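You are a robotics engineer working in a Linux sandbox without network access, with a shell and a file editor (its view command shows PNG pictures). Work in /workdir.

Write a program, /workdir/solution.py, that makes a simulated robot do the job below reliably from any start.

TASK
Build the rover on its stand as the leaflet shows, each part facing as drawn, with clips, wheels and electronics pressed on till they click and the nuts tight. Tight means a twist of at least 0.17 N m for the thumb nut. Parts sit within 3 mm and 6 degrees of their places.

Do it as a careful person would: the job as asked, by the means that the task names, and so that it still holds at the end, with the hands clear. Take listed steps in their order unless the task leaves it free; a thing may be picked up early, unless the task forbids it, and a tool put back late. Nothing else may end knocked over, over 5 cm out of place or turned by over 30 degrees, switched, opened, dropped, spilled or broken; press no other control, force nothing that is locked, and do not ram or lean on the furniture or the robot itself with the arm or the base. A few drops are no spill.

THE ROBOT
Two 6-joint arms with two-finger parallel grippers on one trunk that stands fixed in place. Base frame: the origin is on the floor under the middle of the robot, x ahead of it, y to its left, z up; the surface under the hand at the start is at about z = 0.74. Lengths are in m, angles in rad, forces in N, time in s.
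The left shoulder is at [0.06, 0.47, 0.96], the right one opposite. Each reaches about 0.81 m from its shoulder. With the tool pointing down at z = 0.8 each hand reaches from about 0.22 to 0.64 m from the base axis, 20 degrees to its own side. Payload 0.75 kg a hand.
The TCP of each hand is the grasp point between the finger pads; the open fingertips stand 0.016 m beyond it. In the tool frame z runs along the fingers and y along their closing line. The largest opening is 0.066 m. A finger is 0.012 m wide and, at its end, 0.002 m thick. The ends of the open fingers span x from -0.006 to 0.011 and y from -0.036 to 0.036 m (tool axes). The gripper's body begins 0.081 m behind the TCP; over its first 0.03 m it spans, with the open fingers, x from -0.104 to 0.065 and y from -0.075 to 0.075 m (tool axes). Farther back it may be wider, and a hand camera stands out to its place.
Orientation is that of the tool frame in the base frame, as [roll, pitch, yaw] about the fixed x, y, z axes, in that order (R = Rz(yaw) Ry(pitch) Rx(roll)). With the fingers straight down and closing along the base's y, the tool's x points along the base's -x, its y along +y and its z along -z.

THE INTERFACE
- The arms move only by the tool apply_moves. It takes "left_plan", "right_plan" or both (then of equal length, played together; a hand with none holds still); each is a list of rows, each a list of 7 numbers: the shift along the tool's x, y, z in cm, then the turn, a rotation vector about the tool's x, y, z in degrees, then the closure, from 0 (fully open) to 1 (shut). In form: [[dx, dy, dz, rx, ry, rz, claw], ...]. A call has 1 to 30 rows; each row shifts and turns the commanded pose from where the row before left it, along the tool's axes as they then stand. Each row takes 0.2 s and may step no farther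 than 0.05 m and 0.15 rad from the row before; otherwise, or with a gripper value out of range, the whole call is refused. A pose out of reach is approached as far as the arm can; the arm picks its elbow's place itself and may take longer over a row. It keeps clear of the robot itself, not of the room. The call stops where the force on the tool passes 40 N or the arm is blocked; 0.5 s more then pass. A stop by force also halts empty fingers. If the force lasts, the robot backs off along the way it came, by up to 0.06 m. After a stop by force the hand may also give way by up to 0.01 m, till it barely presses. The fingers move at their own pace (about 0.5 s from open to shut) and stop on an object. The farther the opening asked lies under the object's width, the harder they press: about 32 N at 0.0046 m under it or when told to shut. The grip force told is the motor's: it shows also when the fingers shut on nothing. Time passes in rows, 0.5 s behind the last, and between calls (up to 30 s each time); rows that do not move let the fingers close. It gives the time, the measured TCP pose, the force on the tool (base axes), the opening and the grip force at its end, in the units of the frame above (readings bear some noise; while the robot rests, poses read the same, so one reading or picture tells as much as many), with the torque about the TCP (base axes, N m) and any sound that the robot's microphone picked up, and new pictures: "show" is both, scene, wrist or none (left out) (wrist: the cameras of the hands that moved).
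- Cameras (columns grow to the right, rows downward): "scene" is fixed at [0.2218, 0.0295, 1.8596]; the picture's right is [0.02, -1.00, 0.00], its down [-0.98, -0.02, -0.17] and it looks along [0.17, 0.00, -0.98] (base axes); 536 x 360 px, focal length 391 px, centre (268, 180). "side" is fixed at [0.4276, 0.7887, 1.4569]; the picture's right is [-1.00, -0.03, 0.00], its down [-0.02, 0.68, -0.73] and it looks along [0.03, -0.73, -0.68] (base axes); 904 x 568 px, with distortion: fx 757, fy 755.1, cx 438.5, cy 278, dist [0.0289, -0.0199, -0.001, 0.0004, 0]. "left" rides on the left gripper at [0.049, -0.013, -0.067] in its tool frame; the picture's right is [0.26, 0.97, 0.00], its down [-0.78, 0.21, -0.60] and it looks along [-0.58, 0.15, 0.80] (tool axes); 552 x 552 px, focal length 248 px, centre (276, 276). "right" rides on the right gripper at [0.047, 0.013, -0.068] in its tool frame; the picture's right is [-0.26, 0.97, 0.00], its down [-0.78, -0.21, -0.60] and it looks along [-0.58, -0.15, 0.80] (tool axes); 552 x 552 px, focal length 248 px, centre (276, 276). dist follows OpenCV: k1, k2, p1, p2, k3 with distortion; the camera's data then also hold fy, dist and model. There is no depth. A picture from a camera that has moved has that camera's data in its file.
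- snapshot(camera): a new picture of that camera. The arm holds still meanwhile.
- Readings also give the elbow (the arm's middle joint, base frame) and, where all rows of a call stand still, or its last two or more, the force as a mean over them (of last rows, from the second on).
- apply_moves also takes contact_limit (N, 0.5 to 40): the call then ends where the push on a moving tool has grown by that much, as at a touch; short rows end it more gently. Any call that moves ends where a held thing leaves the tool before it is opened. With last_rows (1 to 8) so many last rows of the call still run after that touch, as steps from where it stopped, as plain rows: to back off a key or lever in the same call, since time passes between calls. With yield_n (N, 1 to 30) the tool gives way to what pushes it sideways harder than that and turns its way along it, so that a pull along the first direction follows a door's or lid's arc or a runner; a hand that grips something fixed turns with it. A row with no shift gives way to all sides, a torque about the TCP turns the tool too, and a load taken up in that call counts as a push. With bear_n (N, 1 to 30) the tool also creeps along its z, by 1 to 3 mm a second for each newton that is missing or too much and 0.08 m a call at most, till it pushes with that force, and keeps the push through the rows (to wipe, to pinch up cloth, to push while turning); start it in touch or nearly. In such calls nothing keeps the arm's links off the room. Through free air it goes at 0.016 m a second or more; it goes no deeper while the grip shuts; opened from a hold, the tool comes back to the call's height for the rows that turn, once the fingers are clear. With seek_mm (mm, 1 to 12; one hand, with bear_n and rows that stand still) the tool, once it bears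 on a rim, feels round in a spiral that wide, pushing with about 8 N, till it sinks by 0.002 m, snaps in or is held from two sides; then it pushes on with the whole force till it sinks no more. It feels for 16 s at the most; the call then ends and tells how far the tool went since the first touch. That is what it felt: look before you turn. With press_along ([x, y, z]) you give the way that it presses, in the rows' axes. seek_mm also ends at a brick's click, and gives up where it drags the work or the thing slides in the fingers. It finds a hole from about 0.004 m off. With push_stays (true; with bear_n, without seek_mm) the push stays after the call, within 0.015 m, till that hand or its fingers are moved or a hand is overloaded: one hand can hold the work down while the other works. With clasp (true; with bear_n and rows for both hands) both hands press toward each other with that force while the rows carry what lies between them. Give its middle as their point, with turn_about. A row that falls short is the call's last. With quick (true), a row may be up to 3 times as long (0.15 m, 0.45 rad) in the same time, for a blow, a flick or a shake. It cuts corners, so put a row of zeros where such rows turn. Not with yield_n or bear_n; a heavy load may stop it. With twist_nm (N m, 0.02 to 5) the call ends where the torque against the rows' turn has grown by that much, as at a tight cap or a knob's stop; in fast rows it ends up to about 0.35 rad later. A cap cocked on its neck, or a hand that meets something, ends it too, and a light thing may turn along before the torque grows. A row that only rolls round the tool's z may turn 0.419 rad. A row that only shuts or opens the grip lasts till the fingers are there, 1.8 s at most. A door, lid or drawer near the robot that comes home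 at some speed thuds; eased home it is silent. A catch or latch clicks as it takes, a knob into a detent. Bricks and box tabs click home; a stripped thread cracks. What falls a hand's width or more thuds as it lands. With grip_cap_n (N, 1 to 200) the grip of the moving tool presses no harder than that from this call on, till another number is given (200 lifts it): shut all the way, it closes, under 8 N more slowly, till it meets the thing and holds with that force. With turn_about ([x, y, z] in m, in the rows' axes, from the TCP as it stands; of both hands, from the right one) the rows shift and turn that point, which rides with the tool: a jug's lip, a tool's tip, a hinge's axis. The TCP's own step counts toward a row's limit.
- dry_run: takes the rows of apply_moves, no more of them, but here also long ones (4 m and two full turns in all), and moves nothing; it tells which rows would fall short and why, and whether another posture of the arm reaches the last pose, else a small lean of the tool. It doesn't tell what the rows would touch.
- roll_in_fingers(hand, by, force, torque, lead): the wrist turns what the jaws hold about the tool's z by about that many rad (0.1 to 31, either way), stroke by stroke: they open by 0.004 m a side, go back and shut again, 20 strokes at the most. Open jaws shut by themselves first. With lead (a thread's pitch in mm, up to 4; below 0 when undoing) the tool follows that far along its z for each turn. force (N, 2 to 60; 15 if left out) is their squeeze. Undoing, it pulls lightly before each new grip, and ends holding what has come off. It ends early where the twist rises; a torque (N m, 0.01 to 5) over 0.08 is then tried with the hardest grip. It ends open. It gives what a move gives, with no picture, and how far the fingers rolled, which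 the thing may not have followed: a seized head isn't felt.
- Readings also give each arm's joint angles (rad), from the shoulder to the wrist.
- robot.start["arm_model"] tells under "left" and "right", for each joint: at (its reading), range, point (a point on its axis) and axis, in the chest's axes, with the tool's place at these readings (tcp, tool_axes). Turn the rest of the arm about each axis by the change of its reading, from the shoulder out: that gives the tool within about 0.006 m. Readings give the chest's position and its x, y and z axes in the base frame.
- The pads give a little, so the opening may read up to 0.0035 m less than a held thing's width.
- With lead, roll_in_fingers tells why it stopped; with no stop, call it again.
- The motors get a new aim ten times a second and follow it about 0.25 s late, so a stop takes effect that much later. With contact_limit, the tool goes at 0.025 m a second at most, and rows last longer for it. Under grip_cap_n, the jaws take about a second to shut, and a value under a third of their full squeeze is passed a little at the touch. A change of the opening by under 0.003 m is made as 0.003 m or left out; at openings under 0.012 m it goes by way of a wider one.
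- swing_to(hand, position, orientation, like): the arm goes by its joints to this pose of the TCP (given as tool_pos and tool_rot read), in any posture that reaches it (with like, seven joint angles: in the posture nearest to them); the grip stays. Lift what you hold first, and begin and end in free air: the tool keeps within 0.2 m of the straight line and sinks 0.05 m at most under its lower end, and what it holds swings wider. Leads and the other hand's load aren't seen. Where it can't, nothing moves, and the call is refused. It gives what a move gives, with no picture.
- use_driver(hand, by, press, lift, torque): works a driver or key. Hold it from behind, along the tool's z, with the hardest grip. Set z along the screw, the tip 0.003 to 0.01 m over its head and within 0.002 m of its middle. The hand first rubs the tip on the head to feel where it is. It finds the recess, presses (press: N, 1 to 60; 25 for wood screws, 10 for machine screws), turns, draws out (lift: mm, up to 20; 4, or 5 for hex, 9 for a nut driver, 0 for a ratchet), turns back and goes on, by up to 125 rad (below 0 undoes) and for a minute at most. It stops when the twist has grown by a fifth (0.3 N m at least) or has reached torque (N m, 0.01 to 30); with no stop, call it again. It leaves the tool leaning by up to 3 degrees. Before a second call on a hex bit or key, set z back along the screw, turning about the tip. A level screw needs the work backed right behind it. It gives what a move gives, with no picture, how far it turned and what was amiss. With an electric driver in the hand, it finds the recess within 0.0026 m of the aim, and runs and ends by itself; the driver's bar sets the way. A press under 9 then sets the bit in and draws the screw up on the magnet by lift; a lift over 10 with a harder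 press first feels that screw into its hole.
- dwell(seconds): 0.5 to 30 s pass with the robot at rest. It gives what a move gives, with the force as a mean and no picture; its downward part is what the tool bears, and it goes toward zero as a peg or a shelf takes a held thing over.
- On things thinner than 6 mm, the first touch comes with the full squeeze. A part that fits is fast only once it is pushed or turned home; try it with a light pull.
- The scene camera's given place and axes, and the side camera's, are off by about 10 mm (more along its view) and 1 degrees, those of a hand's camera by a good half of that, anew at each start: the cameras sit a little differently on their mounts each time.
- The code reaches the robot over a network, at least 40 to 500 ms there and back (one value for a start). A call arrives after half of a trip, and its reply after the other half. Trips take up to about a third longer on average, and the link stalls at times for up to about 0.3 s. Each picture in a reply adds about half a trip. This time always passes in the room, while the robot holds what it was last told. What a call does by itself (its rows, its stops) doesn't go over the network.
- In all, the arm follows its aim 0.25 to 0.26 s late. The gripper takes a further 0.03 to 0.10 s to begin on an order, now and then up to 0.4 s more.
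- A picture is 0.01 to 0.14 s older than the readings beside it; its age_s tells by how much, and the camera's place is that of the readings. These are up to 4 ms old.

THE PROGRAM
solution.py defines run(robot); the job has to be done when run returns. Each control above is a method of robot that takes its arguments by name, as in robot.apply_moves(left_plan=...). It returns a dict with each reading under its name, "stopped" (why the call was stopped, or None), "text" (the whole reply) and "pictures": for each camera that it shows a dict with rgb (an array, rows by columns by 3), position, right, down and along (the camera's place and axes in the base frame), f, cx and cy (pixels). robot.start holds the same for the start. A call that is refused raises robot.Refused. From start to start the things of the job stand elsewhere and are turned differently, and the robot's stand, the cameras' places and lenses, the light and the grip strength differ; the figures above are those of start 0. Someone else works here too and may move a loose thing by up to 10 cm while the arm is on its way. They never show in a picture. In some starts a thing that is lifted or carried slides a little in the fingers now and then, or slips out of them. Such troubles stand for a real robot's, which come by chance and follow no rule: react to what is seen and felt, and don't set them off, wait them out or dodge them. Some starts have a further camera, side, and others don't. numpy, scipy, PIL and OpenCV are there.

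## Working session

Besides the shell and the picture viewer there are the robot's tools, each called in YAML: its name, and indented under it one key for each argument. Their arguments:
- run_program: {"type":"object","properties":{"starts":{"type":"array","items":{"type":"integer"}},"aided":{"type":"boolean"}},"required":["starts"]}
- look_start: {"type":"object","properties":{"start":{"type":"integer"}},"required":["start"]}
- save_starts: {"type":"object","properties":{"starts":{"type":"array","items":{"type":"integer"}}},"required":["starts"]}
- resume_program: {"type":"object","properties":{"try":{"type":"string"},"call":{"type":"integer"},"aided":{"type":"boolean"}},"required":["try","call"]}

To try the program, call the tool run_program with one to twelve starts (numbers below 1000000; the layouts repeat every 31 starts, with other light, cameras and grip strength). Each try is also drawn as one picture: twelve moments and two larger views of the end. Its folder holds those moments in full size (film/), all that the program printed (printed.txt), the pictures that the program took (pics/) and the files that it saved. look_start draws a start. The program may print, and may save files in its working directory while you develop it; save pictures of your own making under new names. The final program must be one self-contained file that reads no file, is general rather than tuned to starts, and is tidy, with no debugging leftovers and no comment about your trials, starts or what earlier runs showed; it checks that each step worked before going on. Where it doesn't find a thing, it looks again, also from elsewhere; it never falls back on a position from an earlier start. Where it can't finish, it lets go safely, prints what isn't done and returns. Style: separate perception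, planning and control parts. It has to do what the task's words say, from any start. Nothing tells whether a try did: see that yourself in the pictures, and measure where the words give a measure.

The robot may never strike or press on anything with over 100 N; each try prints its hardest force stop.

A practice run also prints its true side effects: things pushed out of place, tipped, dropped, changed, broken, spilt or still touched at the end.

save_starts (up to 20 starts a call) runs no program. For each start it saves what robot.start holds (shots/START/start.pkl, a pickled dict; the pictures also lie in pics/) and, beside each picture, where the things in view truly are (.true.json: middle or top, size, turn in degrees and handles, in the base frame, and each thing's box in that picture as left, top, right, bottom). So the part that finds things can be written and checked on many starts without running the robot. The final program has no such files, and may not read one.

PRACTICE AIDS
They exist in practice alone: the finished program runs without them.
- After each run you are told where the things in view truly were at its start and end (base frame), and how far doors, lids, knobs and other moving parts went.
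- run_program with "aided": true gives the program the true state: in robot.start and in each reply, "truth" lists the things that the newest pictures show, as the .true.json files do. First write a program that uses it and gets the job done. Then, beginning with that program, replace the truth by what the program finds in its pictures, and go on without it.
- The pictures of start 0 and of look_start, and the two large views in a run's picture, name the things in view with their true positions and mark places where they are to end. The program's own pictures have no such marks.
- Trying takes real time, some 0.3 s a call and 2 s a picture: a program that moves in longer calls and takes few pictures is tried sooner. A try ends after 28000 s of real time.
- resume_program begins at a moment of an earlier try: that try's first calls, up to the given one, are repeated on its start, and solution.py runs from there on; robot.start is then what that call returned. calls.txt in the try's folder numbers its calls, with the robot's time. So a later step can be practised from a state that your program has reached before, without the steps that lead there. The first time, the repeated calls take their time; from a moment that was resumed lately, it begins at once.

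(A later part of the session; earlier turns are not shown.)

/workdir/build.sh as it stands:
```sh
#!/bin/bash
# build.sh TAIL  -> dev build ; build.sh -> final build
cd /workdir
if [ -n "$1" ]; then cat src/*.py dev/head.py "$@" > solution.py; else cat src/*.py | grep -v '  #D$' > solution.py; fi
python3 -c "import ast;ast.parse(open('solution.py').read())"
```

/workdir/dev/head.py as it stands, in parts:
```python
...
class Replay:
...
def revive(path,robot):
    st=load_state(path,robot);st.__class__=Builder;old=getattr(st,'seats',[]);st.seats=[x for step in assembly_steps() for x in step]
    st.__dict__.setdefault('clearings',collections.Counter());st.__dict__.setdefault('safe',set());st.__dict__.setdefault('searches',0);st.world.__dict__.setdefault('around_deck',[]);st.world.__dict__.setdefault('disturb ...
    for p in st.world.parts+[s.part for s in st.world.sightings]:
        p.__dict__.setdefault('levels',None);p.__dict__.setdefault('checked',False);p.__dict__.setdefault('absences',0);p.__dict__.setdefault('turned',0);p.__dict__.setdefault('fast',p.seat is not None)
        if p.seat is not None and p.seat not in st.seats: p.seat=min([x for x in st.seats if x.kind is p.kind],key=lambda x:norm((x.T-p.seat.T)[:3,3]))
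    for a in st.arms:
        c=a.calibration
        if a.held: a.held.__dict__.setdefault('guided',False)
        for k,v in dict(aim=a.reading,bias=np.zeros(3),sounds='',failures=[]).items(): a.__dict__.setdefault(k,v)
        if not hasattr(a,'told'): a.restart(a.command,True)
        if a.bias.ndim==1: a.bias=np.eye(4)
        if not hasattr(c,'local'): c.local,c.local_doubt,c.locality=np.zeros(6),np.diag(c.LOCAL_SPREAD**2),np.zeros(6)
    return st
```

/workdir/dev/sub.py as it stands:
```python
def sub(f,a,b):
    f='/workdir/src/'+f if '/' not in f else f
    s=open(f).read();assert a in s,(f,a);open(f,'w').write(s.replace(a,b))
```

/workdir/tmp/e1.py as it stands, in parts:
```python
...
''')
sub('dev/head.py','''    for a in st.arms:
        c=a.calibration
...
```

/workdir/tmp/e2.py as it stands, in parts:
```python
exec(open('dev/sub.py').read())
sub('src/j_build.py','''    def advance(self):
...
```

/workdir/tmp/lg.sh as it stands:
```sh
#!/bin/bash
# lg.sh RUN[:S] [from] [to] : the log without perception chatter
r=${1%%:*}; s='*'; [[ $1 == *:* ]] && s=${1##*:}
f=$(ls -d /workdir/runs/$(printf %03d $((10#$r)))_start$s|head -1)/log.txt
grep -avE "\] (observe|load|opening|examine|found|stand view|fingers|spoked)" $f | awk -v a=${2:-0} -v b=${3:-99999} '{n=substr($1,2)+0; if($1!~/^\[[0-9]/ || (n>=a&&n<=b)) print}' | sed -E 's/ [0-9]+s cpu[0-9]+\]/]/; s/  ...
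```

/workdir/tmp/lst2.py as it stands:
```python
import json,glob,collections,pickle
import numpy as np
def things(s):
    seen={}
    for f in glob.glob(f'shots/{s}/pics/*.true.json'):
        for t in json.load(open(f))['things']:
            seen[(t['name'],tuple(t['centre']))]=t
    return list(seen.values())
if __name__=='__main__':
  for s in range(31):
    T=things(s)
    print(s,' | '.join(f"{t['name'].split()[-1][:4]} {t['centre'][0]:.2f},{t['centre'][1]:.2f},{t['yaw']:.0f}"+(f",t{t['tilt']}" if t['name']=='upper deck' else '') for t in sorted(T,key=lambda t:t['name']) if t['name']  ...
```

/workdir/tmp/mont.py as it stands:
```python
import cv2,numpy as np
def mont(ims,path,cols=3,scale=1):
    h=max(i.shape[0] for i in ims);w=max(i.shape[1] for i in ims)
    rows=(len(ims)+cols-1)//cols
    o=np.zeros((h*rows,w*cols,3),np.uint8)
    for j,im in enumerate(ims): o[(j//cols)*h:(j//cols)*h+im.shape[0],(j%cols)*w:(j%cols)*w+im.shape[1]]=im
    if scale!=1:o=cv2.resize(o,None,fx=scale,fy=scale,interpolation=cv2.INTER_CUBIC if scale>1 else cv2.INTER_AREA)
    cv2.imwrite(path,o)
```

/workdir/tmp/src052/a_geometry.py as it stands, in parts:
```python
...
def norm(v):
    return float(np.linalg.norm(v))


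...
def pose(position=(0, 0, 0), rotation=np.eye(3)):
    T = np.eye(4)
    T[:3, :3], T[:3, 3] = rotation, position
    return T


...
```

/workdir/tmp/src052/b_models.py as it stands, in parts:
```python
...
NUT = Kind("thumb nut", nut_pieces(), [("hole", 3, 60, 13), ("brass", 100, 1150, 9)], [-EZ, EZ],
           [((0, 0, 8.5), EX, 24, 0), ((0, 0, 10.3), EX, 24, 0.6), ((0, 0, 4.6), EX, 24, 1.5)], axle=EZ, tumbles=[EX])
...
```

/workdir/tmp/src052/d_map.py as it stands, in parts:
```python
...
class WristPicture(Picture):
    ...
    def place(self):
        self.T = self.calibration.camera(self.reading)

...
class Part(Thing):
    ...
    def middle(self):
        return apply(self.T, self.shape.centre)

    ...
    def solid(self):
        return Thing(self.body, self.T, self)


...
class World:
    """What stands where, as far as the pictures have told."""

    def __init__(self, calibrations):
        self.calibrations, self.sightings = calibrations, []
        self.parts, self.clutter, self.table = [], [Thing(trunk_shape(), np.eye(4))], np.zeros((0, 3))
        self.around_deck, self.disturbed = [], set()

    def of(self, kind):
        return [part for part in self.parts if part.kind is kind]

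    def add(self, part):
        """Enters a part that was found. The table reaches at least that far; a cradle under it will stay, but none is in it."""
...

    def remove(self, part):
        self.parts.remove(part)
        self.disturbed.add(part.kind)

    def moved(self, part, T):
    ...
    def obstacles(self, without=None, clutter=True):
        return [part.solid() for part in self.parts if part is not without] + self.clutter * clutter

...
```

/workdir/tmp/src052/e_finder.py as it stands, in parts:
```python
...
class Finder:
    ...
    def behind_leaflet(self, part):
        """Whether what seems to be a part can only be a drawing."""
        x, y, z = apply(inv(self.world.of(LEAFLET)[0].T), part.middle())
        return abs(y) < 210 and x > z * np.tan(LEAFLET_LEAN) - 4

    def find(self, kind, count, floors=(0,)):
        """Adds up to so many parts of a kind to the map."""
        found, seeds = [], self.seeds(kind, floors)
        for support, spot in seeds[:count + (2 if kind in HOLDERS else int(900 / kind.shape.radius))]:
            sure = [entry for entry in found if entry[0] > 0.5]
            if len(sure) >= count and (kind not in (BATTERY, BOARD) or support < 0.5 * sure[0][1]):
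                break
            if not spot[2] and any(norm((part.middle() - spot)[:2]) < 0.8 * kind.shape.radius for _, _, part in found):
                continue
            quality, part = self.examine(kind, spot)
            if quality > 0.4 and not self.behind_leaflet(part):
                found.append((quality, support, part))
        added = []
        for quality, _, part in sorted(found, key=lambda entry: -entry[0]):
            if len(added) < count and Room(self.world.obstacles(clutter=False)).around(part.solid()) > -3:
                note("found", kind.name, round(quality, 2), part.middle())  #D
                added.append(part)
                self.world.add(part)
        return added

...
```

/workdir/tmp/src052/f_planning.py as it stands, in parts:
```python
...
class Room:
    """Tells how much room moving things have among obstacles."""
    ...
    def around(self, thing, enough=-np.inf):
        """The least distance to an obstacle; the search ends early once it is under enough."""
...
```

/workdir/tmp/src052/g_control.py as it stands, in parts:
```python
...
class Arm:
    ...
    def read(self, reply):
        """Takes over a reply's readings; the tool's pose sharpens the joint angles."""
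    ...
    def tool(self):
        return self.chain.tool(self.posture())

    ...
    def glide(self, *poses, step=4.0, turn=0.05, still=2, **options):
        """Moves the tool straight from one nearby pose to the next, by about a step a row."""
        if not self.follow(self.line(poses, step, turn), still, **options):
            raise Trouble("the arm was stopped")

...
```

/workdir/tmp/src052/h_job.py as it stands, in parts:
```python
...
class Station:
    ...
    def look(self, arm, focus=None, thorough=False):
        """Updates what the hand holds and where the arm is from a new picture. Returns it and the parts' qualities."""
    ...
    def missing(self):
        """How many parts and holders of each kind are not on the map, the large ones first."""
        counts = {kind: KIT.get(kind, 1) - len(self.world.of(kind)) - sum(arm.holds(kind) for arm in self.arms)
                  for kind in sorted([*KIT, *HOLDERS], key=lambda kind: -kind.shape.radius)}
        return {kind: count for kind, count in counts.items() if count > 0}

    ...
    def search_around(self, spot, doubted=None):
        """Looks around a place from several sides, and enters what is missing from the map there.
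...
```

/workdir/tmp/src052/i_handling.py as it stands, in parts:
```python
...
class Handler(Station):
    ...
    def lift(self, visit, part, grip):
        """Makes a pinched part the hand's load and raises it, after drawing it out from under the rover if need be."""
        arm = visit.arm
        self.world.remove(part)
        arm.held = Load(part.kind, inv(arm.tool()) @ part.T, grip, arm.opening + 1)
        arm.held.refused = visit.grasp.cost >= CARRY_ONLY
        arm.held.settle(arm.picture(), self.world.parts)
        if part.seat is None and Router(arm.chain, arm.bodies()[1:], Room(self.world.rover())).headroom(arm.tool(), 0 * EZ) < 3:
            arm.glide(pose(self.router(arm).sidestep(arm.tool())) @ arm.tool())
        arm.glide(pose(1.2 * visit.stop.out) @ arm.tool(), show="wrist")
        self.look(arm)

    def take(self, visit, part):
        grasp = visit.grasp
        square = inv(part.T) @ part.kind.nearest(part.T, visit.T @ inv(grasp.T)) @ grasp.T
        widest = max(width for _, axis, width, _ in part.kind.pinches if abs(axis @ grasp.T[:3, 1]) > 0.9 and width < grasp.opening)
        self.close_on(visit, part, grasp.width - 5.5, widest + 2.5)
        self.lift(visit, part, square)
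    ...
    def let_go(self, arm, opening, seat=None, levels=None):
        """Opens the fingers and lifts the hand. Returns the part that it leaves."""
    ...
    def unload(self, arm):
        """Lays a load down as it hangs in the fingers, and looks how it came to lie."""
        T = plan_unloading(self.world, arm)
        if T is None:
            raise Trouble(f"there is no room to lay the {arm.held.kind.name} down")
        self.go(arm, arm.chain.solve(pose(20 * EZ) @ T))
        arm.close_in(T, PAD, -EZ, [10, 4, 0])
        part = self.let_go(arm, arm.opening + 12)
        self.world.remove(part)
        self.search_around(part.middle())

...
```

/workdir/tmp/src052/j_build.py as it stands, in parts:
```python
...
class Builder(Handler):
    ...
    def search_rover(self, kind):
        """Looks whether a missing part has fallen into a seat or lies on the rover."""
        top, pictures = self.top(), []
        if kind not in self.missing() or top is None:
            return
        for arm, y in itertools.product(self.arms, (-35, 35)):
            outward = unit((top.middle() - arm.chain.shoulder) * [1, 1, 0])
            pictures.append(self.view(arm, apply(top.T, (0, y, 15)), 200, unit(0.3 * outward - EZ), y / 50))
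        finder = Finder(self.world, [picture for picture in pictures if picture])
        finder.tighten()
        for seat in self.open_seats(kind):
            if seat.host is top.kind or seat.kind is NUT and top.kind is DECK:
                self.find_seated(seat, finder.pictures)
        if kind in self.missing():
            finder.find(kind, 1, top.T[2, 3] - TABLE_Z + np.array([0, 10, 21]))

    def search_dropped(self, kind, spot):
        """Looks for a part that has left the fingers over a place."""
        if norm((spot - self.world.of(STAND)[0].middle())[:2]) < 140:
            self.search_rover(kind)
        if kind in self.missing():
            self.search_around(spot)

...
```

```bash
cd /workdir; cat src/h_job.py; cat src/g_control.py
```

```text
# ======================================================================================
# The job
# ======================================================================================

class Station:
    """Both arms and their map: looking and getting about."""

    MOST_SURVEYS = 15

    def __init__(self, robot):
        self.robot = robot
        self.arms = [Arm(robot, hand) for hand in HANDS]
        self.world, self.surveys = World([arm.calibration for arm in self.arms]), 0

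    def router(self, arm):
        return Router(arm.chain, arm.bodies(), Room(self.world.obstacles()))

    def go(self, arm, q, **options):
        """Takes an arm to a posture by a free way, after sending the other one home. A hemmed-in hand steps aside first."""
        for other in self.arms:
            if other is not arm and np.abs(other.posture() - other.home).max() > 0.2 and q is not arm.home:
                self.go(other, other.home)
        router = self.router(arm)
        legs = router.route(arm.posture(), q)
        if legs is None and router.headroom(arm.tool(), 0 * EZ) < 3:
            arm.glide(pose(router.sidestep(arm.tool())) @ arm.tool())
            legs = router.route(arm.posture(), q)
        if legs is None:
            raise Trouble("no free way")
        if not arm.travel(legs, **options):
            raise Trouble("the arm was stopped on its way")

    def view(self, arm, target, distance, direction=-EZ, roll=None):
        """A picture of a point from about that far and that direction, or None if there is no such place."""
        router, cramped = self.router(arm), arm.closure and not arm.held and distance > 170
        for way in (distance, max(distance, 190)):
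            for q in viewpoints(arm.chain, arm.calibration.mount(), target, way, direction, arm.posture(), roll)[:60]:
                if router.margin([q], 25) >= 25:
                    self.go(arm, q, **({} if cramped else {"still": 2, "show": "wrist"}))
                    if cramped:
                        arm.set_opening(OPENING, show="wrist")
                    return arm.picture()
        return None

    def look(self, arm, focus=None, thorough=False):
        """Updates what the hand holds and where the arm is from a new picture. Returns it and the parts' qualities."""
        picture = arm.picture()
        if arm.held:
            arm.held.absences = (arm.held.absences + 1) * (arm.held.follow(picture, self.world.parts) < 0.22)
            if arm.held.absences: note_look(self, arm, picture, focus); note("LOAD UNSEEN")  #D
            if arm.slipped() or arm.held.absences > 1:
                raise Trouble(f"the {arm.held.kind.name} has slipped")
        qualities = self.world.observe(picture, focus, thorough)
        note_look(self, arm, picture, focus)  #D
        return picture, qualities

    def overview(self, by_hand):
        """Pictures of the whole table, from the fixed cameras or from high up with the hands' ones."""
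        if by_hand:
            views = [self.view(arm, np.array([520, 0, TABLE_Z]), 480, unit(0.45 * EX - EZ)) for arm in self.arms]
            return [picture for picture in views if picture]
        for arm in self.arms:
            arm.swing(arm.home)
        cameras = [name for name in ("scene", "side") if name in self.robot.start["pictures"]]
        return [Picture(self.robot.snapshot(camera=name)["pictures"][name]) for name in cameras]

    def get_bearings(self, by_hand):
        """Finds the leaflet and the stand, and calibrates both arms on the stand."""
        pictures = self.overview(by_hand)
        leaflet = self.world.of(LEAFLET)[0] if self.world.of(LEAFLET) else find_leaflet(pictures)
        stand = leaflet and find_stand(pictures, [leaflet])
        if not stand:
            raise Trouble("the leaflet and the stand are not to be seen")
        note("leaflet", leaflet.T[:3, 3], "stand", stand.T[:3, 3])  #D
        self.world.parts = [leaflet, stand]
        self.world.table = np.vstack([stand.middle(), apply(leaflet.T, [(0, -200, 0), (0, 200, 0)])])
        for arm in self.arms:
            outward = unit((stand.middle() - arm.chain.shoulder) * [1, 1, 0])
            aside = np.cross(EZ, outward)
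            views = [(260, 0.3, 0, 0), (230, 0.4, 0.5, 1.3), (230, 0.4, -0.5, -1.3), (230, 1.0, 0, 0), (220, 0.7, 0, 2.6)]
            pictures = [self.view(arm, stand.middle(), distance, unit(out * outward + side * aside - EZ), roll)
                        for distance, out, side, roll in views]
            pictures = [picture for picture in pictures if picture]
            arm.calibration.find_fingers(pictures)
            for picture in pictures:
                picture.screen()
                quality = follow_up(picture, stand, 80, [leaflet])
                note("stand view", round(quality, 2), gap(picture.T, arm.calibration.camera(picture.reading)))  #D
                if quality > 0.4:
                    self.world.register(picture, 2, [stand])
                    self.world.adjust(5)
            if sum(sighting.calibration is arm.calibration for sighting in self.world.sightings) < 2:
                self.world.sightings = []
                raise Trouble("the stand is not where it seemed to be")

    def survey(self, round_number):
        """Pictures of the whole table; later rounds look from nearer and from other sides, and never from the same places."""
        xs, ys, distance = ((290, 450, 600, 720), (70, 270, 470), 290)
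        if round_number:
            xs, ys, distance = ((270, 400, 530, 660), (30 + 40 * round_number, 220, 380, 540), 215)
        pictures, shift = [], rot(2.4 * self.surveys * EZ) @ EX * 45 * (self.surveys > 2)
        self.surveys += 1
        for arm in self.arms[::-1]:
            side = np.sign(arm.chain.shoulder[1])
            for row, y in enumerate(ys):
                for x in xs[::(-1) ** row]:
                    direction = unit([0.35 * bool(round_number), (0, 0.35, -0.35)[round_number] * side, -1])
                    pictures.append(self.view(arm, shift + [x, y * side, TABLE_Z], distance, direction))
        return [picture for picture in pictures if picture]

    def missing(self):
        """How many parts and holders of each kind are not on the map, the large ones first."""
        counts = {kind: KIT.get(kind, 1) - len(self.world.of(kind)) - sum(arm.holds(kind) for arm in self.arms)
                  for kind in sorted([*KIT, *HOLDERS], key=lambda kind: -kind.shape.radius)}
        return {kind: count for kind, count in counts.items() if count > 0}

    def take_stock(self, needed, rounds=(0, 1, 2)):
        """Looks over the table till all parts of the needed kinds are on the map."""
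        for round_number in rounds:
            if not set(needed) & set(self.missing()) or self.surveys >= self.MOST_SURVEYS:
                return
            finder = Finder(self.world, self.survey(round_number))
            finder.tighten(reach=6)
            for kind, count in self.missing().items():
                if finder.find(kind, count) and kind in (CHASSIS, DECK, MOTOR):
                    finder.tighten()
            finder.tighten()

    def nearest_arm(self, point):
        return min(self.arms, key=lambda arm: norm(point - arm.chain.shoulder) + 500 * bool(arm.held))

    def search_around(self, spot, doubted=None):
        """Looks around a place from several sides, and enters what is missing from the map there.

        A doubted part stays on the map only if two of the pictures show it.
        """
        arm, target = self.nearest_arm(spot), np.array([*spot[:2], TABLE_Z])
        outward = unit((target - arm.chain.shoulder) * [1, 1, 0])
        shifts = [70 * rot(a * DEG * EZ) @ outward for a in (0, 120, 240)]
        pictures = [self.view(arm, target + shift, 225, unit(0.45 * outward - shift / 200 - EZ)) for shift in shifts]
        finder = Finder(self.world, [picture for picture in pictures + [self.view(arm, target, 180)] if picture])
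        finder.tighten()
        readings = [sighting.reading for sighting in self.world.sightings if sighting.part is doubted]
        if doubted and sum(picture.reading is reading for picture in finder.pictures for reading in readings) < 2:
            self.world.remove(doubted)
        for kind, count in self.missing().items():
            finder.find(kind, count)
        finder.tighten()

    def check_sides(self, wheel):
        """Looks at a wheel's sides till it is clear which one has the spokes."""
        near, votes = self.nearest_arm(wheel.middle()), 0.0
        sides = sorted((k * wheel.T[:3, 0] * [1, 1, 0] for k in SIDES), key=lambda side: side @ (near.chain.shoulder - wheel.middle()))
        for arm, side in itertools.product(sorted(self.arms, key=lambda arm: arm is not near), sides):
            picture = abs(votes) < 0.9 and self.view(arm, wheel.middle(), 180, unit(side - EZ))
            if picture and self.world.observe(picture, wheel, True).get(wheel, 0) > 0.4:
                votes += spoked_side(wheel, picture)
        if votes < 0:
            self.world.moved(wheel, wheel.T @ spin(np.pi * EZ))
        wheel.checked = True

    def update_map(self):
        """Finds again the parts that are not fast and that pictures no longer show in their places. Checks loose wheels."""
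        for part in list(self.world.parts):
            if part.kind in KIT and not part.fast and part.absences >= 3:
                self.search_around(part.middle(), part)
        for wheel in self.world.of(WHEEL):
            if wheel.loose() and not wheel.checked:
                self.check_sides(wheel)


# ======================================================================================
# Control: one arm
# ======================================================================================

class Trouble(Exception):
    """A step did not go as planned."""


class Arm:
    """Moves one arm by its joints, allowing for their give and friction. Poses and postures are true ones.

    failures: the tool's poses in which a grasp or a fitting went wrong.
    """

    STIFFNESS = np.array([45.0, 250, 230, 12, 115, 12])
    SAG = np.array([0, 2.85, 2.0, 0, 4.0, 0]) / 1000
    FRICTION = np.array([2.0, 3.5, 3.0, 1.0, 1.0, 2.0]) / 1000
    LOAD_FRICTION = np.array([0, 1.35, 0.2, 0, 0, 0]) / 1000
    DEADBAND = np.array([0.25, 0.5, 0.5, 1.0, 1.0, 2.0]) / 1000

    def __init__(self, robot, hand):
        self.robot, self.hand, side = robot, hand, 1 if hand == "left" else -1
        self.signs = np.array([-side, 1, 1, -side, 1, -side])
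        self.chain = Chain((60, 470 * side, 960))
        self.home = np.array([0.35 * side, -0.5, 2.2, 0, 1.4, 0])
        self.closure, self.bias, self.held, self.sounds, self.failures = 0.0, np.eye(4), None, "", []
        self.read(robot.start)
        mount = inv(self.chain.tool(self.reading)) @ Picture(robot.start["pictures"][hand]).T
        self.calibration = Calibration(self.chain, mount)
        self.restart(self.reading, True)

    def restart(self, command, lost):
        """Takes a posture for the robot's own aim. lost: whether that is only a guess."""
        self.aim, self.command, self.told, self.lost = self.reading, command, self.chain.tool(command), lost

    def read(self, reply):
        """Takes over a reply's readings; the tool's pose sharpens the joint angles."""
        q = np.array(reply[self.hand + "_joint angles"])[[0, 1, 3, 4, 5, 6]] * self.signs
        told = pose(np.array(reply[self.hand + "_tool_pos"]) * 1000,
                    Rotation.from_euler("xyz", reply[self.hand + "_tool_rot"]).as_matrix())
        origins, axes, _, T = self.chain.links(q)
        weights = np.repeat([1 / 0.08, 1 / 0.001], 3)
        slope = carried_along(T[:3, 3], origins, axes).T * weights[:, None]
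        self.reading = q + np.linalg.solve(slope.T @ slope + np.eye(6) / 0.001 ** 2, slope.T @ (gap(T, told) * weights))
        self.opening, self.twist = reply[self.hand + "_width"] * 1000, reply[self.hand + "_torque"][2]
        self.force = np.array(reply.get(self.hand + "_mean force") or reply[self.hand + "_ft_force"])
        self.reply, self.sounds = reply, self.sounds + str(reply.get("heard") or "")
        if reply.get('heard'): note('HEARD', reply['heard'])  #D

    def posture(self):
        return self.calibration.true(self.reading)

    def tool(self):
        return self.chain.tool(self.posture())

    def clicked(self):
        """Whether the last thing heard was a part snapping in, and not one popping off."""
        return self.sounds.rfind("snap") > self.sounds.rfind("pop")

    def gripping(self):
        """Whether the fingers are shut on something."""
        return self.closure == 1 and self.opening > 2.5

    def slipped(self):
        """Whether the fingers no longer have their load by the faces by which they lifted it."""
        return not self.gripping() or abs(self.opening - self.held.width) > 4

    def lead(self, q, way):
        """How far the command has to lie beyond a posture that is reached in this direction."""
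        torque = self.chain.links(q)[2]
        drag = way * (self.FRICTION + self.LOAD_FRICTION * np.abs(torque))
        return drag - self.SAG * torque

    def swing(self, command):
        """Sets the robot's own aim outright. Only in free air."""
        T = self.chain.tool(command)
        self.read(self.robot.swing_to(hand=self.hand, position=(T[:3, 3] / 1000).tolist(),
                                      orientation=Rotation.from_matrix(T[:3, :3]).as_euler("xyz").tolist(),
                                      like=np.insert(command * self.signs, 2, 0).tolist()))
        self.restart(command, False)

    def spaced(self, commands):
        """Commanded postures, with more between them where a row would be too long."""
        spaced, last = [], self.command
        for command in commands:
            for count in itertools.count(1):
                postures = last + (command - last) * np.linspace(0, 1, count + 1)[:, None]
                poses = self.chain.tool(postures)
                steps = np.array([gap(np.eye(4), inv(a) @ b) for a, b in zip(poses, poses[1:])])
                if np.linalg.norm(steps[:, :3], axis=1).max() < 48 and np.linalg.norm(steps[:, 3:], axis=1).max() < 0.145:
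                    break
            spaced, last = spaced + list(postures[1:]), command
        return spaced

    def row(self, command):
        """The next row, toward a commanded posture. Rows count to two decimals; the rest goes into later ones."""
        step = gap(np.eye(4), inv(self.told) @ self.chain.tool(command))
        shift, turn = np.round(step[:3] / 10, 2), np.round(step[3:] / DEG, 2)
        self.command, self.told = command, self.told @ pose(shift * 10, rot(turn * DEG))
        return [float(value) for value in (*shift, *turn, self.closure)]

    def send(self, commands, **options):
        """Plays commanded postures. Returns False if the robot stopped or fell short."""
        commands = self.spaced(commands)
        while commands:
            count = 30 if len(commands) > 34 else len(commands) if len(commands) <= 30 else len(commands) - 5
            rows, commands = [self.row(command) for command in commands[:count]], commands[count:]
            reply = self.robot.apply_moves(**{self.hand + "_plan": rows}, **({} if commands else options))
            self.read(reply)
            if reply["stopped"] or "out of reach" in reply["text"] or "would meet" in reply["text"]:
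                note("STOPPED", self.hand, reply["stopped"] or reply["text"][:300].replace("\n", " "))  #D
                self.restart(self.reading + self.lead(self.reading, 0) / 2, True)
                return False
        return True

    def follow(self, path, still=0, push=None, **options):
        """Goes through postures, a row for each. push: a force (N) at the fingertips that swells meanwhile, then ends."""
        command, commands = self.command, []
        for goal in self.calibration.reading(np.array(path)):
            way = np.where(np.abs(goal - self.aim) > self.DEADBAND, np.sign(goal - self.aim), 0)
            self.aim = np.where(way, goal, self.aim)
            low, high = self.aim + self.lead(self.aim, -1), self.aim + self.lead(self.aim, 1)
            command = np.where(way < 0, low, np.where(way > 0, high, np.clip(command, low, high)))
            commands.append(command)
        if push is not None:
            origins, axes, _, T = self.chain.links(self.aim)
            torque = carried_along(apply(T, FINGERTIP), origins, axes)[:, :3] @ push / 1000
            shares = np.r_[0, 0.35, 0.7, np.ones(len(commands) + 3), 0.5, 0]
            commands = list(commands + [command] * 8 + np.outer(shares, torque / self.STIFFNESS))
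        return self.send(commands + commands[-1:] * still, **options)

    def paced(self, leg, speed):
        """Postures along a leg, a row apart, that start and end gently. Speed: mm a row."""
        leg = np.array(leg)
        fine = np.vstack([leg[:1]] + [sweep(a, b, 40)[1:] for a, b in zip(leg, leg[1:])])
        poses = self.chain.tool(fine)
        steps = np.array([gap(a, b) for a, b in zip(poses, poses[1:])])
        lengths = np.maximum(np.linalg.norm(steps[:, :3], axis=1) / speed, np.linalg.norm(steps[:, 3:], axis=1) / 0.14)
        marks = np.r_[0, np.cumsum(np.maximum(lengths, np.abs(np.diff(fine, axis=0)).max(1) / 0.2) + 1e-9)]
        count = int(np.ceil(marks[-1] + 1.5))
        pace = np.minimum(1, 0.25 + 0.4 * np.minimum(np.arange(count), np.arange(count)[::-1]))
        at = np.cumsum(pace) / pace.sum() * marks[-1]
        return [np.array([np.interp(mark, marks, column) for column in fine.T]) for mark in at]

    def travel(self, legs, **options):
        if self.lost:
            with contextlib.suppress(self.robot.Refused):
                self.swing(self.reading + self.lead(self.reading, 0))
        self.bias = np.eye(4)
        return self.follow([q for leg in legs for q in self.paced(leg, 40)], **options)

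    def glide(self, *poses, step=4.0, turn=0.05, still=2, **options):
        """Moves the tool straight from one nearby pose to the next, by about a step a row."""
        if not self.follow(self.line(poses, step, turn), still, **options):
            raise Trouble("the arm was stopped")

    def wind(self, poses, twist_nm):
        """Turns the tool through nearby poses. Returns whether the twist rose by so much that it ended there."""
        if self.follow(self.line(poses, 4.0, 0.15), twist_nm=twist_nm):
            return False
        if "torque grew" not in str(self.reply["stopped"]):
            raise Trouble("the arm was stopped")
        self.relax()
        return True

    def line(self, poses, step, turn):
        first = self.calibration.true(self.aim)
        stops, path = [self.chain.tool(first)] + [self.bias @ T for T in poses], []
        for start, end in zip(stops, stops[1:]):
            miss = gap(start, end)
            count = int(max(norm(miss[:3]) / step, norm(miss[3:]) / turn)) + 1
            path += [blend(start, end, share) for share in np.linspace(0, 1, count + 1)[1:]]
        q = self.chain.solve(np.array(path))
        q[:, [3, 5]] = np.unwrap(np.vstack([first, q])[:, [3, 5]], axis=0)[1:]
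        return np.clip(q, self.chain.LOW - 0.01, self.chain.HIGH + 0.01)

    def learn(self, point):
        """Allows from now on for how far the tool, at one of its points, fell short of its aim."""
        wanted = inv(self.bias) @ self.chain.tool(self.calibration.true(self.aim)) @ pose(point)
        miss = gap(self.tool() @ pose(point), wanted)
        self.bias = twist(miss * np.repeat([0.65, 0.5], 3), wanted[:3, 3]) @ self.bias

    def close_in(self, T, point, way, distances, **options):
        """Nears a pose in short steps through free air, each of which corrects the next."""
        for distance in distances:
            self.glide(pose(-way * distance) @ T, **(options if distance == distances[-1] else {}))
            self.learn(point)

    def miss(self, T):
        """The way from the finger pads to where they would be in a pose."""
        return apply(T, PAD) - apply(self.tool(), PAD)

    def reach_in(self, T, distances):
        """Lowers the open fingers into a pose. If something keeps them from it, they rise again."""
        self.close_in(T, PAD, -EZ, distances)
        note("reached", apply(T, PAD) - apply(self.tool(), PAD))  #D
        if -6 < self.miss(T)[2] < -3:
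            self.close_in(T, PAD, -EZ, [0])
            note("corrected", apply(T, PAD) - apply(self.tool(), PAD))  #D
        if norm(self.miss(T)) > 6:
            self.failures.append(T)
            self.relax()
            self.glide(pose(30 * EZ) @ self.tool())
            raise Trouble("the open fingers meet something")

    def relax(self):
        """Takes back any push."""
        self.aim = self.reading
        self.send([self.reading + self.lead(self.reading, 0)] * 2)

    def set_opening(self, opening, **options):
        self.closure = float(np.clip(1 - opening / OPENING, 0, 1))
        self.send([self.command] * 2, **options)
        note("opening", opening, round(self.opening, 1), self.reply[self.hand + "_gripper_force"])  #D

    def picture(self):
        """The picture that came with the last move, or a new one."""
        data = (self.reply.get("pictures") or {}).get(self.hand) if self.reply is not self.robot.start else None
        if data is None:
            self.send([self.command] * 2, show="wrist")
            data = self.reply["pictures"].get(self.hand) or self.robot.snapshot(camera=self.hand)["pictures"][self.hand]
        self.reply = {**self.reply, "pictures": None}
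        return WristPicture(data, self.calibration, self.reading, self.opening, self.held is not None)

    def holds(self, kind):
        return self.held is not None and self.held.kind is kind

    def bodies(self):
        """The gripper and its load, in the tool's frame."""
        gripper = Thing(gripper_shape(self.hand, round(self.opening)), np.eye(4))
        return [gripper] + ([Thing(self.held.body, self.held.T)] if self.held else [])
```

```bash
cd /workdir; grep -ah "STOPPED" runs/04[7-9]*/log.txt runs/05*/log.txt | sed -E 's/.*STOPPED (left|right) //; s/row [0-9]+/row N/; s/\((left|right) hand\)//' | cut -c1-110 | sort | uniq -c | sort -rn | head; grep -n "disturbed\|held = None\|world.remove" src/*.py | cut -c1-170
```

```text
    388 stopped in row N : the torque grew by the amount asked; the commanded pose is now the measured one
     16 stopped in row N : the held thing left the tool; the commanded pose is now the measured one
      5 stopped in row N : the force on the tool passed its limit at 40 N (the readings are from after the stop); the 
src/d_map.py:203:        self.around_deck, self.disturbed = [], set()
src/d_map.py:225:        self.disturbed.add(part.kind)
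src/e_finder.py:195:        if kind in self.world.disturbed and kind is not SPACER and best < 0.6:
src/h_job.py:147:            self.world.remove(doubted)
src/i_handling.py:98:        self.world.remove(part)
src/i_handling.py:126:        arm.held = None
src/i_handling.py:160:        self.world.remove(part)
src/i_handling.py:279:            self.world.remove(part)
src/j_build.py:212:                arm.held = None
```

```bash
cd /workdir; python3 - <<'E'
exec(open('dev/sub.py').read())
sub('src/d_map.py','''    """What stands where, as far as the pictures have told."""
''','''    """What stands where, as far as the pictures have told. astray: the kinds of which a part has got out of hand."""
''')
sub('src/d_map.py','self.around_deck, self.disturbed = [], set()','self.around_deck, self.astray = [], set()')
sub('src/d_map.py','''    def remove(self, part):
        self.parts.remove(part)
        self.disturbed.add(part.kind)
''','''    def lose(self, part):
        self.parts.remove(part)
        self.astray.add(part.kind)

    def admits(self, part):
        """Whether a part that seems to be found is not one that is known already, and has room where it lies."""
        known = any(norm(other.middle() - part.middle()) < 8 for other in self.of(part.kind))
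        return not known and Room(self.obstacles(clutter=False)).around(part.solid()) > -3
''')
sub('src/e_finder.py','self.world.disturbed','self.world.astray')
sub('src/e_finder.py','if len(added) < count and Room(self.world.obstacles(clutter=False)).around(part.solid()) > -3:','if len(added) < count and self.world.admits(part):')
sub('src/e_finder.py','if quality > 0.4 and not self.behind_leaflet(part):','if quality > 0.4 and not self.behind_leaflet(part) and self.world.admits(part):')
sub('src/h_job.py','self.world.remove(doubted)','self.world.lose(doubted)')
sub('src/i_handling.py','''        arm = visit.arm
        self.world.remove(part)
''','''        arm = visit.arm
        self.world.parts.remove(part)
''')
sub('src/i_handling.py','''        arm.glide(pose(1.2 * visit.stop.out) @ arm.tool(), show="wrist")
        self.look(arm)
''','''        try:
            arm.glide(pose(1.2 * visit.stop.out) @ arm.tool(), show="wrist")
        except Trouble:
            if arm.overloaded() and arm.gripping():
                self.let_go(arm, visit.grasp.opening, part.seat, part.levels).absences = 9
            raise
        self.look(arm)
''')
sub('src/i_handling.py','''        """Makes a pinched part the hand's load and raises it, after drawing it out from under the rover if need be."""
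''','''        """Makes a pinched part the hand's load and raises it, after drawing it out from under the rover if need be.

        One that is stuck is let go again.
        """
''')
sub('src/i_handling.py','''        part = self.let_go(arm, arm.opening + 12)
        self.world.remove(part)''','''        part = self.let_go(arm, arm.opening + 12)
        self.world.lose(part)''')
sub('src/i_handling.py','''            self.world.remove(part)
            self.search_around(part.middle())
            raise''','''            self.world.lose(part)
            self.search_around(part.middle())
            raise''')
sub('src/g_control.py','''    def gripping(self):''','''    def overloaded(self):
        return "force on the tool" in str(self.reply["stopped"])

    def gripping(self):''')
sub('src/j_build.py','''        if kind not in self.missing() or top is None:''','''        if kind not in self.missing() or kind not in self.world.astray or top is None:''')
sub('src/j_build.py','''        """Looks for a part that has left the fingers over a place."""
''','''        """Looks for a part that has left the fingers over a place."""
        self.world.astray.add(kind)
''')
sub('dev/head.py',"st.world.__dict__.setdefault('disturbed',set())","st.world.__dict__.setdefault('astray',set())")
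E
grep -n "world.remove\|disturbed" src/*.py dev/*.py res.py | cut -c1-150; tmp/lg.sh 052:527 1086 1095; cat res.py; cat dev/t_plain.py
```

```text
dev/plan_lib.py:6:    st.__class__=Builder;st.seats=[x for step in assembly_steps() for x in step];W=st.world;st.clearings=collections.Counter();st.sa
[1086] probe [ 0. 0. -0.] 0.0 [ 0.6 -1.79 -11.31] [11.31] [-0.9 -1.97 2.69]
[1087] advance [ 0.5 -1.94 -3.5 ] [3.49] [1.88 1.25 5.36]
[1087] seated [ 0.5 -1.94 -3.5 ]
[1090] checkpoint 15
[1090] stroke 0.53 ('left', 26, 0)
#!/usr/bin/env python3
# res.py RUN:CALL:SEATS[:code] ... : dev build that resumes from saved states (picked by sim time); SEATS = slice or list
import sys,glob,os,re
cases=[]
for a in sys.argv[1:]:
    run,call,seats,*code=a.split(':',3);d=glob.glob('/workdir/runs/%03d_*'%int(run.split('_')[0])+(run.split('_')[1] if '_' in run else ''))[0]
    t=[float(l.split()[1]) for l in open(d+'/calls.txt') if l.split() and l.split()[0]==call][0]
    seats=[int(x) for x in seats.split(',')] if ',' in seats else list(range(int(seats)))
    cases.append((t,f'{d}/state{call}.pkl',seats,code[0] if code else 'pass'));print(os.path.basename(d),call,t)
open('/workdir/tmp/tail.py','w').write(f'''
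def run(robot):
    _LOG[0]=open('log.txt','w');robot=Recorder(robot)
    t,path,seats,code=min({cases!r},key=lambda c:abs(c[0]-robot.start['time_s']))
    try:
        st=revive(path,robot);exec(code,globals(),dict(st=st))
        for k in seats:
            if not st.filled(st.seats[k]) and not st.fill(st.seats[k]): break
        else: exec(code.partition('#after ')[2],globals(),dict(st=st))
    except Exception: note(_tb.format_exc());print('FAILED')
''')
os.system('cd /workdir && ./build.sh dev/t_meas.py tmp/tail.py')
def run(robot):
    _LOG[0]=open('log.txt','w');robot=Recorder(robot)
    st=Builder(robot)
    try: st.work();checkpoint(st)
    except Exception: note(_tb.format_exc());print('FAILED')
```

```bash
cd /workdir; export OMP_NUM_THREADS=1 OPENBLAS_NUM_THREADS=1; sed -i 's/disturbed/astray/g' dev/plan_lib.py; cat > tmp/q1.py <<'E'
exec(open('dev/lib.py').read())
r=Replay('runs/052_start527',1191)
st=revive('runs/052_start527/state1191.pkl',r)
print([(p.middle(),p.fast) for p in st.world.of(NUT)])
st.world.astray.add(NUT)
try: st.search_rover(NUT)
except Replay.End: print('end')
print([(p.middle(),p.fast) for p in st.world.of(NUT)])
E
time python3 tmp/q1.py 2>&1 | cut -c1-200 | tail -50
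```

```text
[(array([601.7 ,  58.73, 835.45]), True), (array([602.13, 144.73, 835.58]), True), (array([456.26,  65.22, 836.13]), True)]
[1194 3155s cpu0] opening 66.0 66.0 0.1
[1198 3171s cpu0] opening 66.0 65.7 0.1
[1199 3177s cpu2] misfit thumb nut 4 0.15 [-0.33  0.6  -0.51 -0.45 -0.22  0.  ]
[1199 3177s cpu4] examine thumb nut [540.82  85.38  89.49] 4 [ 0.08  0.07  0.04  0.01  0.   -0.02]
[1199 3177s cpu5] examine thumb nut [593.42  85.15  89.49] 4 [0.17 0.11 0.09 0.11 0.05 0.08 0.25 0.15 0.08]
[1199 3177s cpu7] examine thumb nut [537.23  88.83  99.49] 4 [ 0.04  0.04  0.04 -0.04  0.02 -0.  ]
[1199 3177s cpu9] examine thumb nut [587.02  88.61  99.49] 4 [0.09 0.09 0.07 0.16 0.14 0.13]
[1199 3177s cpu11] examine thumb nut [540.05 125.26  89.49] 4 [0.06 0.06 0.01 0.06 0.03]
[1199 3177s cpu13] examine thumb nut [592.61 125.39  89.49] 4 [0.29 0.44 0.14 0.43 0.21 0.1  0.27 0.32 0.41]
[1199 3177s cpu15] examine thumb nut [536.24 125.9   99.49] 4 [0.1  0.1  0.08 0.07 0.1  0.07]
[1199 3177s cpu17] examine thumb nut [587.27 127.4   99.49] 4 [0.24 0.24 0.15 0.27 0.19 0.08 0.31 0.22 0.21]
[1199 3177s cpu19] examine thumb nut [535.47  97.16 110.49] 4 [0.08 0.07 0.05 0.05 0.05 0.06]
[1199 3177s cpu21] examine thumb nut [589.37 113.71  89.49] 4 [0.15 0.13 0.11 0.09 0.07 0.06 0.2  0.13 0.17]
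[1199 3177s cpu23] examine thumb nut [579.95  72.2   99.49] 4 [0.23 0.21 0.14 0.18 0.19 0.08 0.17 0.16 0.16]
[1199 3177s cpu24] examine thumb nut [626.6   87.53  99.49] 4 [0.08 0.07 0.08 0.03 0.03 0.  ]
[1199 3177s cpu26] examine thumb nut [581.28 107.07  99.49] 4 [0.1  0.1  0.08 0.11 0.2  0.16]
[1199 3177s cpu28] examine thumb nut [529.32  90.42 110.49] 4 [0.08 0.07 0.05 0.14 0.07 0.04]
[1199 3177s cpu30] examine thumb nut [529.09 126.01 110.49] 4 [0.07 0.08 0.07 0.08 0.02 0.04]
[1199 3177s cpu32] examine thumb nut [574.45  65.81 110.49] 4 [0.15 0.13 0.17 0.13 0.21 0.1  0.14 0.14 0.17]
[1199 3177s cpu34] examine thumb nut [576.45  90.27 110.49] 4 [0.09 0.09 0.1  0.11 0.08 0.06]
[1199 3177s cpu36] examine thumb nut [616.05  90.51 110.49] 4 [0.09 0.08 0.07 0.09 0.04 0.07]
[1199 3177s cpu38] examine thumb nut [583.09 130.68 110.49] 4 [0.16 0.16 0.17 0.12 0.17 0.14 0.27 0.14 0.13]
[1199 3177s cpu40] examine thumb nut [583.12  95.25 110.49] 4 [0.09 0.1  0.09 0.11 0.07 0.07]
[1199 3177s cpu41] examine thumb nut [588.51  55.07  89.49] 4 [0.45 0.48 0.42 0.35 0.41 0.37 0.45]
[1199 3177s cpu43] examine thumb nut [583.77  69.25  89.49] 4 [0.37 0.47 0.17 0.47 0.43 0.11 0.43 0.32 0.31]
[1199 3177s cpu45] examine thumb nut [590.08 152.89  89.49] 4 [0.18 0.45 0.59 0.18 0.51 0.32 0.21]
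[1199 3177s cpu47] examine thumb nut [538.64 113.94  89.49] 4 [0.08 0.08 0.07 0.04 0.03 0.01]
[1199 3177s cpu49] examine thumb nut [589.98  75.27  89.49] 4 [0.25 0.18 0.14 0.42 0.11 0.2  0.41 0.32 0.32]
[1199 3177s cpu52] examine thumb nut [581.36  59.29  99.49] 4 [0.37 0.29 0.53 0.41 0.22 0.18 0.29]
[1199 3177s cpu54] examine thumb nut [582.84 152.11  99.49] 4 [0.34 0.25 0.18 0.35 0.38 0.43 0.59 0.35 0.25]
[1199 3177s cpu56] examine thumb nut [534.92 107.9   99.49] 4 [0.08 0.08 0.05 0.04 0.09 0.02]
[1199 3177s cpu57] examine thumb nut [627.99  51.92  99.49] 4 [0.12 0.12 0.08 0.06 0.06 0.05]
[1199 3177s cpu59] examine thumb nut [569.26  76.6  110.49] 4 [0.16 0.15 0.13 0.15 0.13 0.07 0.12 0.11 0.07]
[1199 3177s cpu61] examine thumb nut [574.54 126.4  110.49] 4 [0.16 0.17 0.17 0.18 0.14 0.12 0.14 0.17 0.15]
[1199 3177s cpu63] examine thumb nut [574.89 151.25 110.49] 4 [0.16 0.14 0.07 0.22 0.26 0.01 0.11 0.24 0.16]
[1199 3177s cpu65] examine thumb nut [619.12  98.57 110.49] 4 [0.12 0.11 0.09 0.08 0.06 0.05]
[1199 3177s cpu66] examine thumb nut [619.4  108.2  110.49] 4 [0.12 0.1  0.08 0.05 0.07 0.07]
[1199 3177s cpu68] examine thumb nut [621.81 127.51 110.49] 4 [0.09 0.13 0.07 0.07 0.04 0.06]
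[1199 3177s cpu70] examine thumb nut [575.76 101.53 110.49] 4 [0.1  0.09 0.1  0.15 0.14 0.07]
[1199 3177s cpu71] examine thumb nut [617.07  49.39 110.49] 4 [0.11 0.1  0.1  0.07 0.05 0.04]
[1199 3177s cpu73] examine thumb nut [627.65  50.76 110.49] 4 [0.1  0.1  0.07 0.07 0.05 0.06]
[1199 3177s cpu74] examine thumb nut [520.96 172.87 110.49] 4 [0.08 0.08 0.07 0.03 0.02 0.03]
[(array([601.69,  58.99, 835.51]), True), (array([601.97, 144.98, 835.55]), True), (array([456.47,  64.77, 836.05]), True)]
real	1m14.995s
user	1m14.665s
sys	0m0.206s
```

```bash
cd /workdir; tmp/lg.sh 052:539 480 500; echo; tmp/lg.sh 052:539 664 680; ./build.sh dev/t_plain.py; rm -rf tmp/src053; cp -r src tmp/src053
```

```text
[481] reached [0.89 0.63 2.57]
[483] turn 14.0 False 0 10 [-0.73 0.08 1.38] 22.7 0.07
[487] reached [0.74 0.34 2.82]
[489] turn 15.4 False 0 10 [-1.14 -0.5 1.41] 22.4 -0.01
[493] reached [-0.5 -2.43 -7.28]
[495] TROUBLE the open fingers meet something
[495] stroke 1.39 ('right', 11, 40)

[665] reached [ 1.65 -0.2 4.07]
[667] turn 6.3 False 0 15 [ 1.3 -0.02 3.03] 22.4 0.01
[671] reached [-0.52 1.4 -6.56]
[673] TROUBLE the open fingers meet something
[673] stroke 1.34 ('left', 9, 25)
[679] reached [ 0.98 -0.32 0.81]
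```

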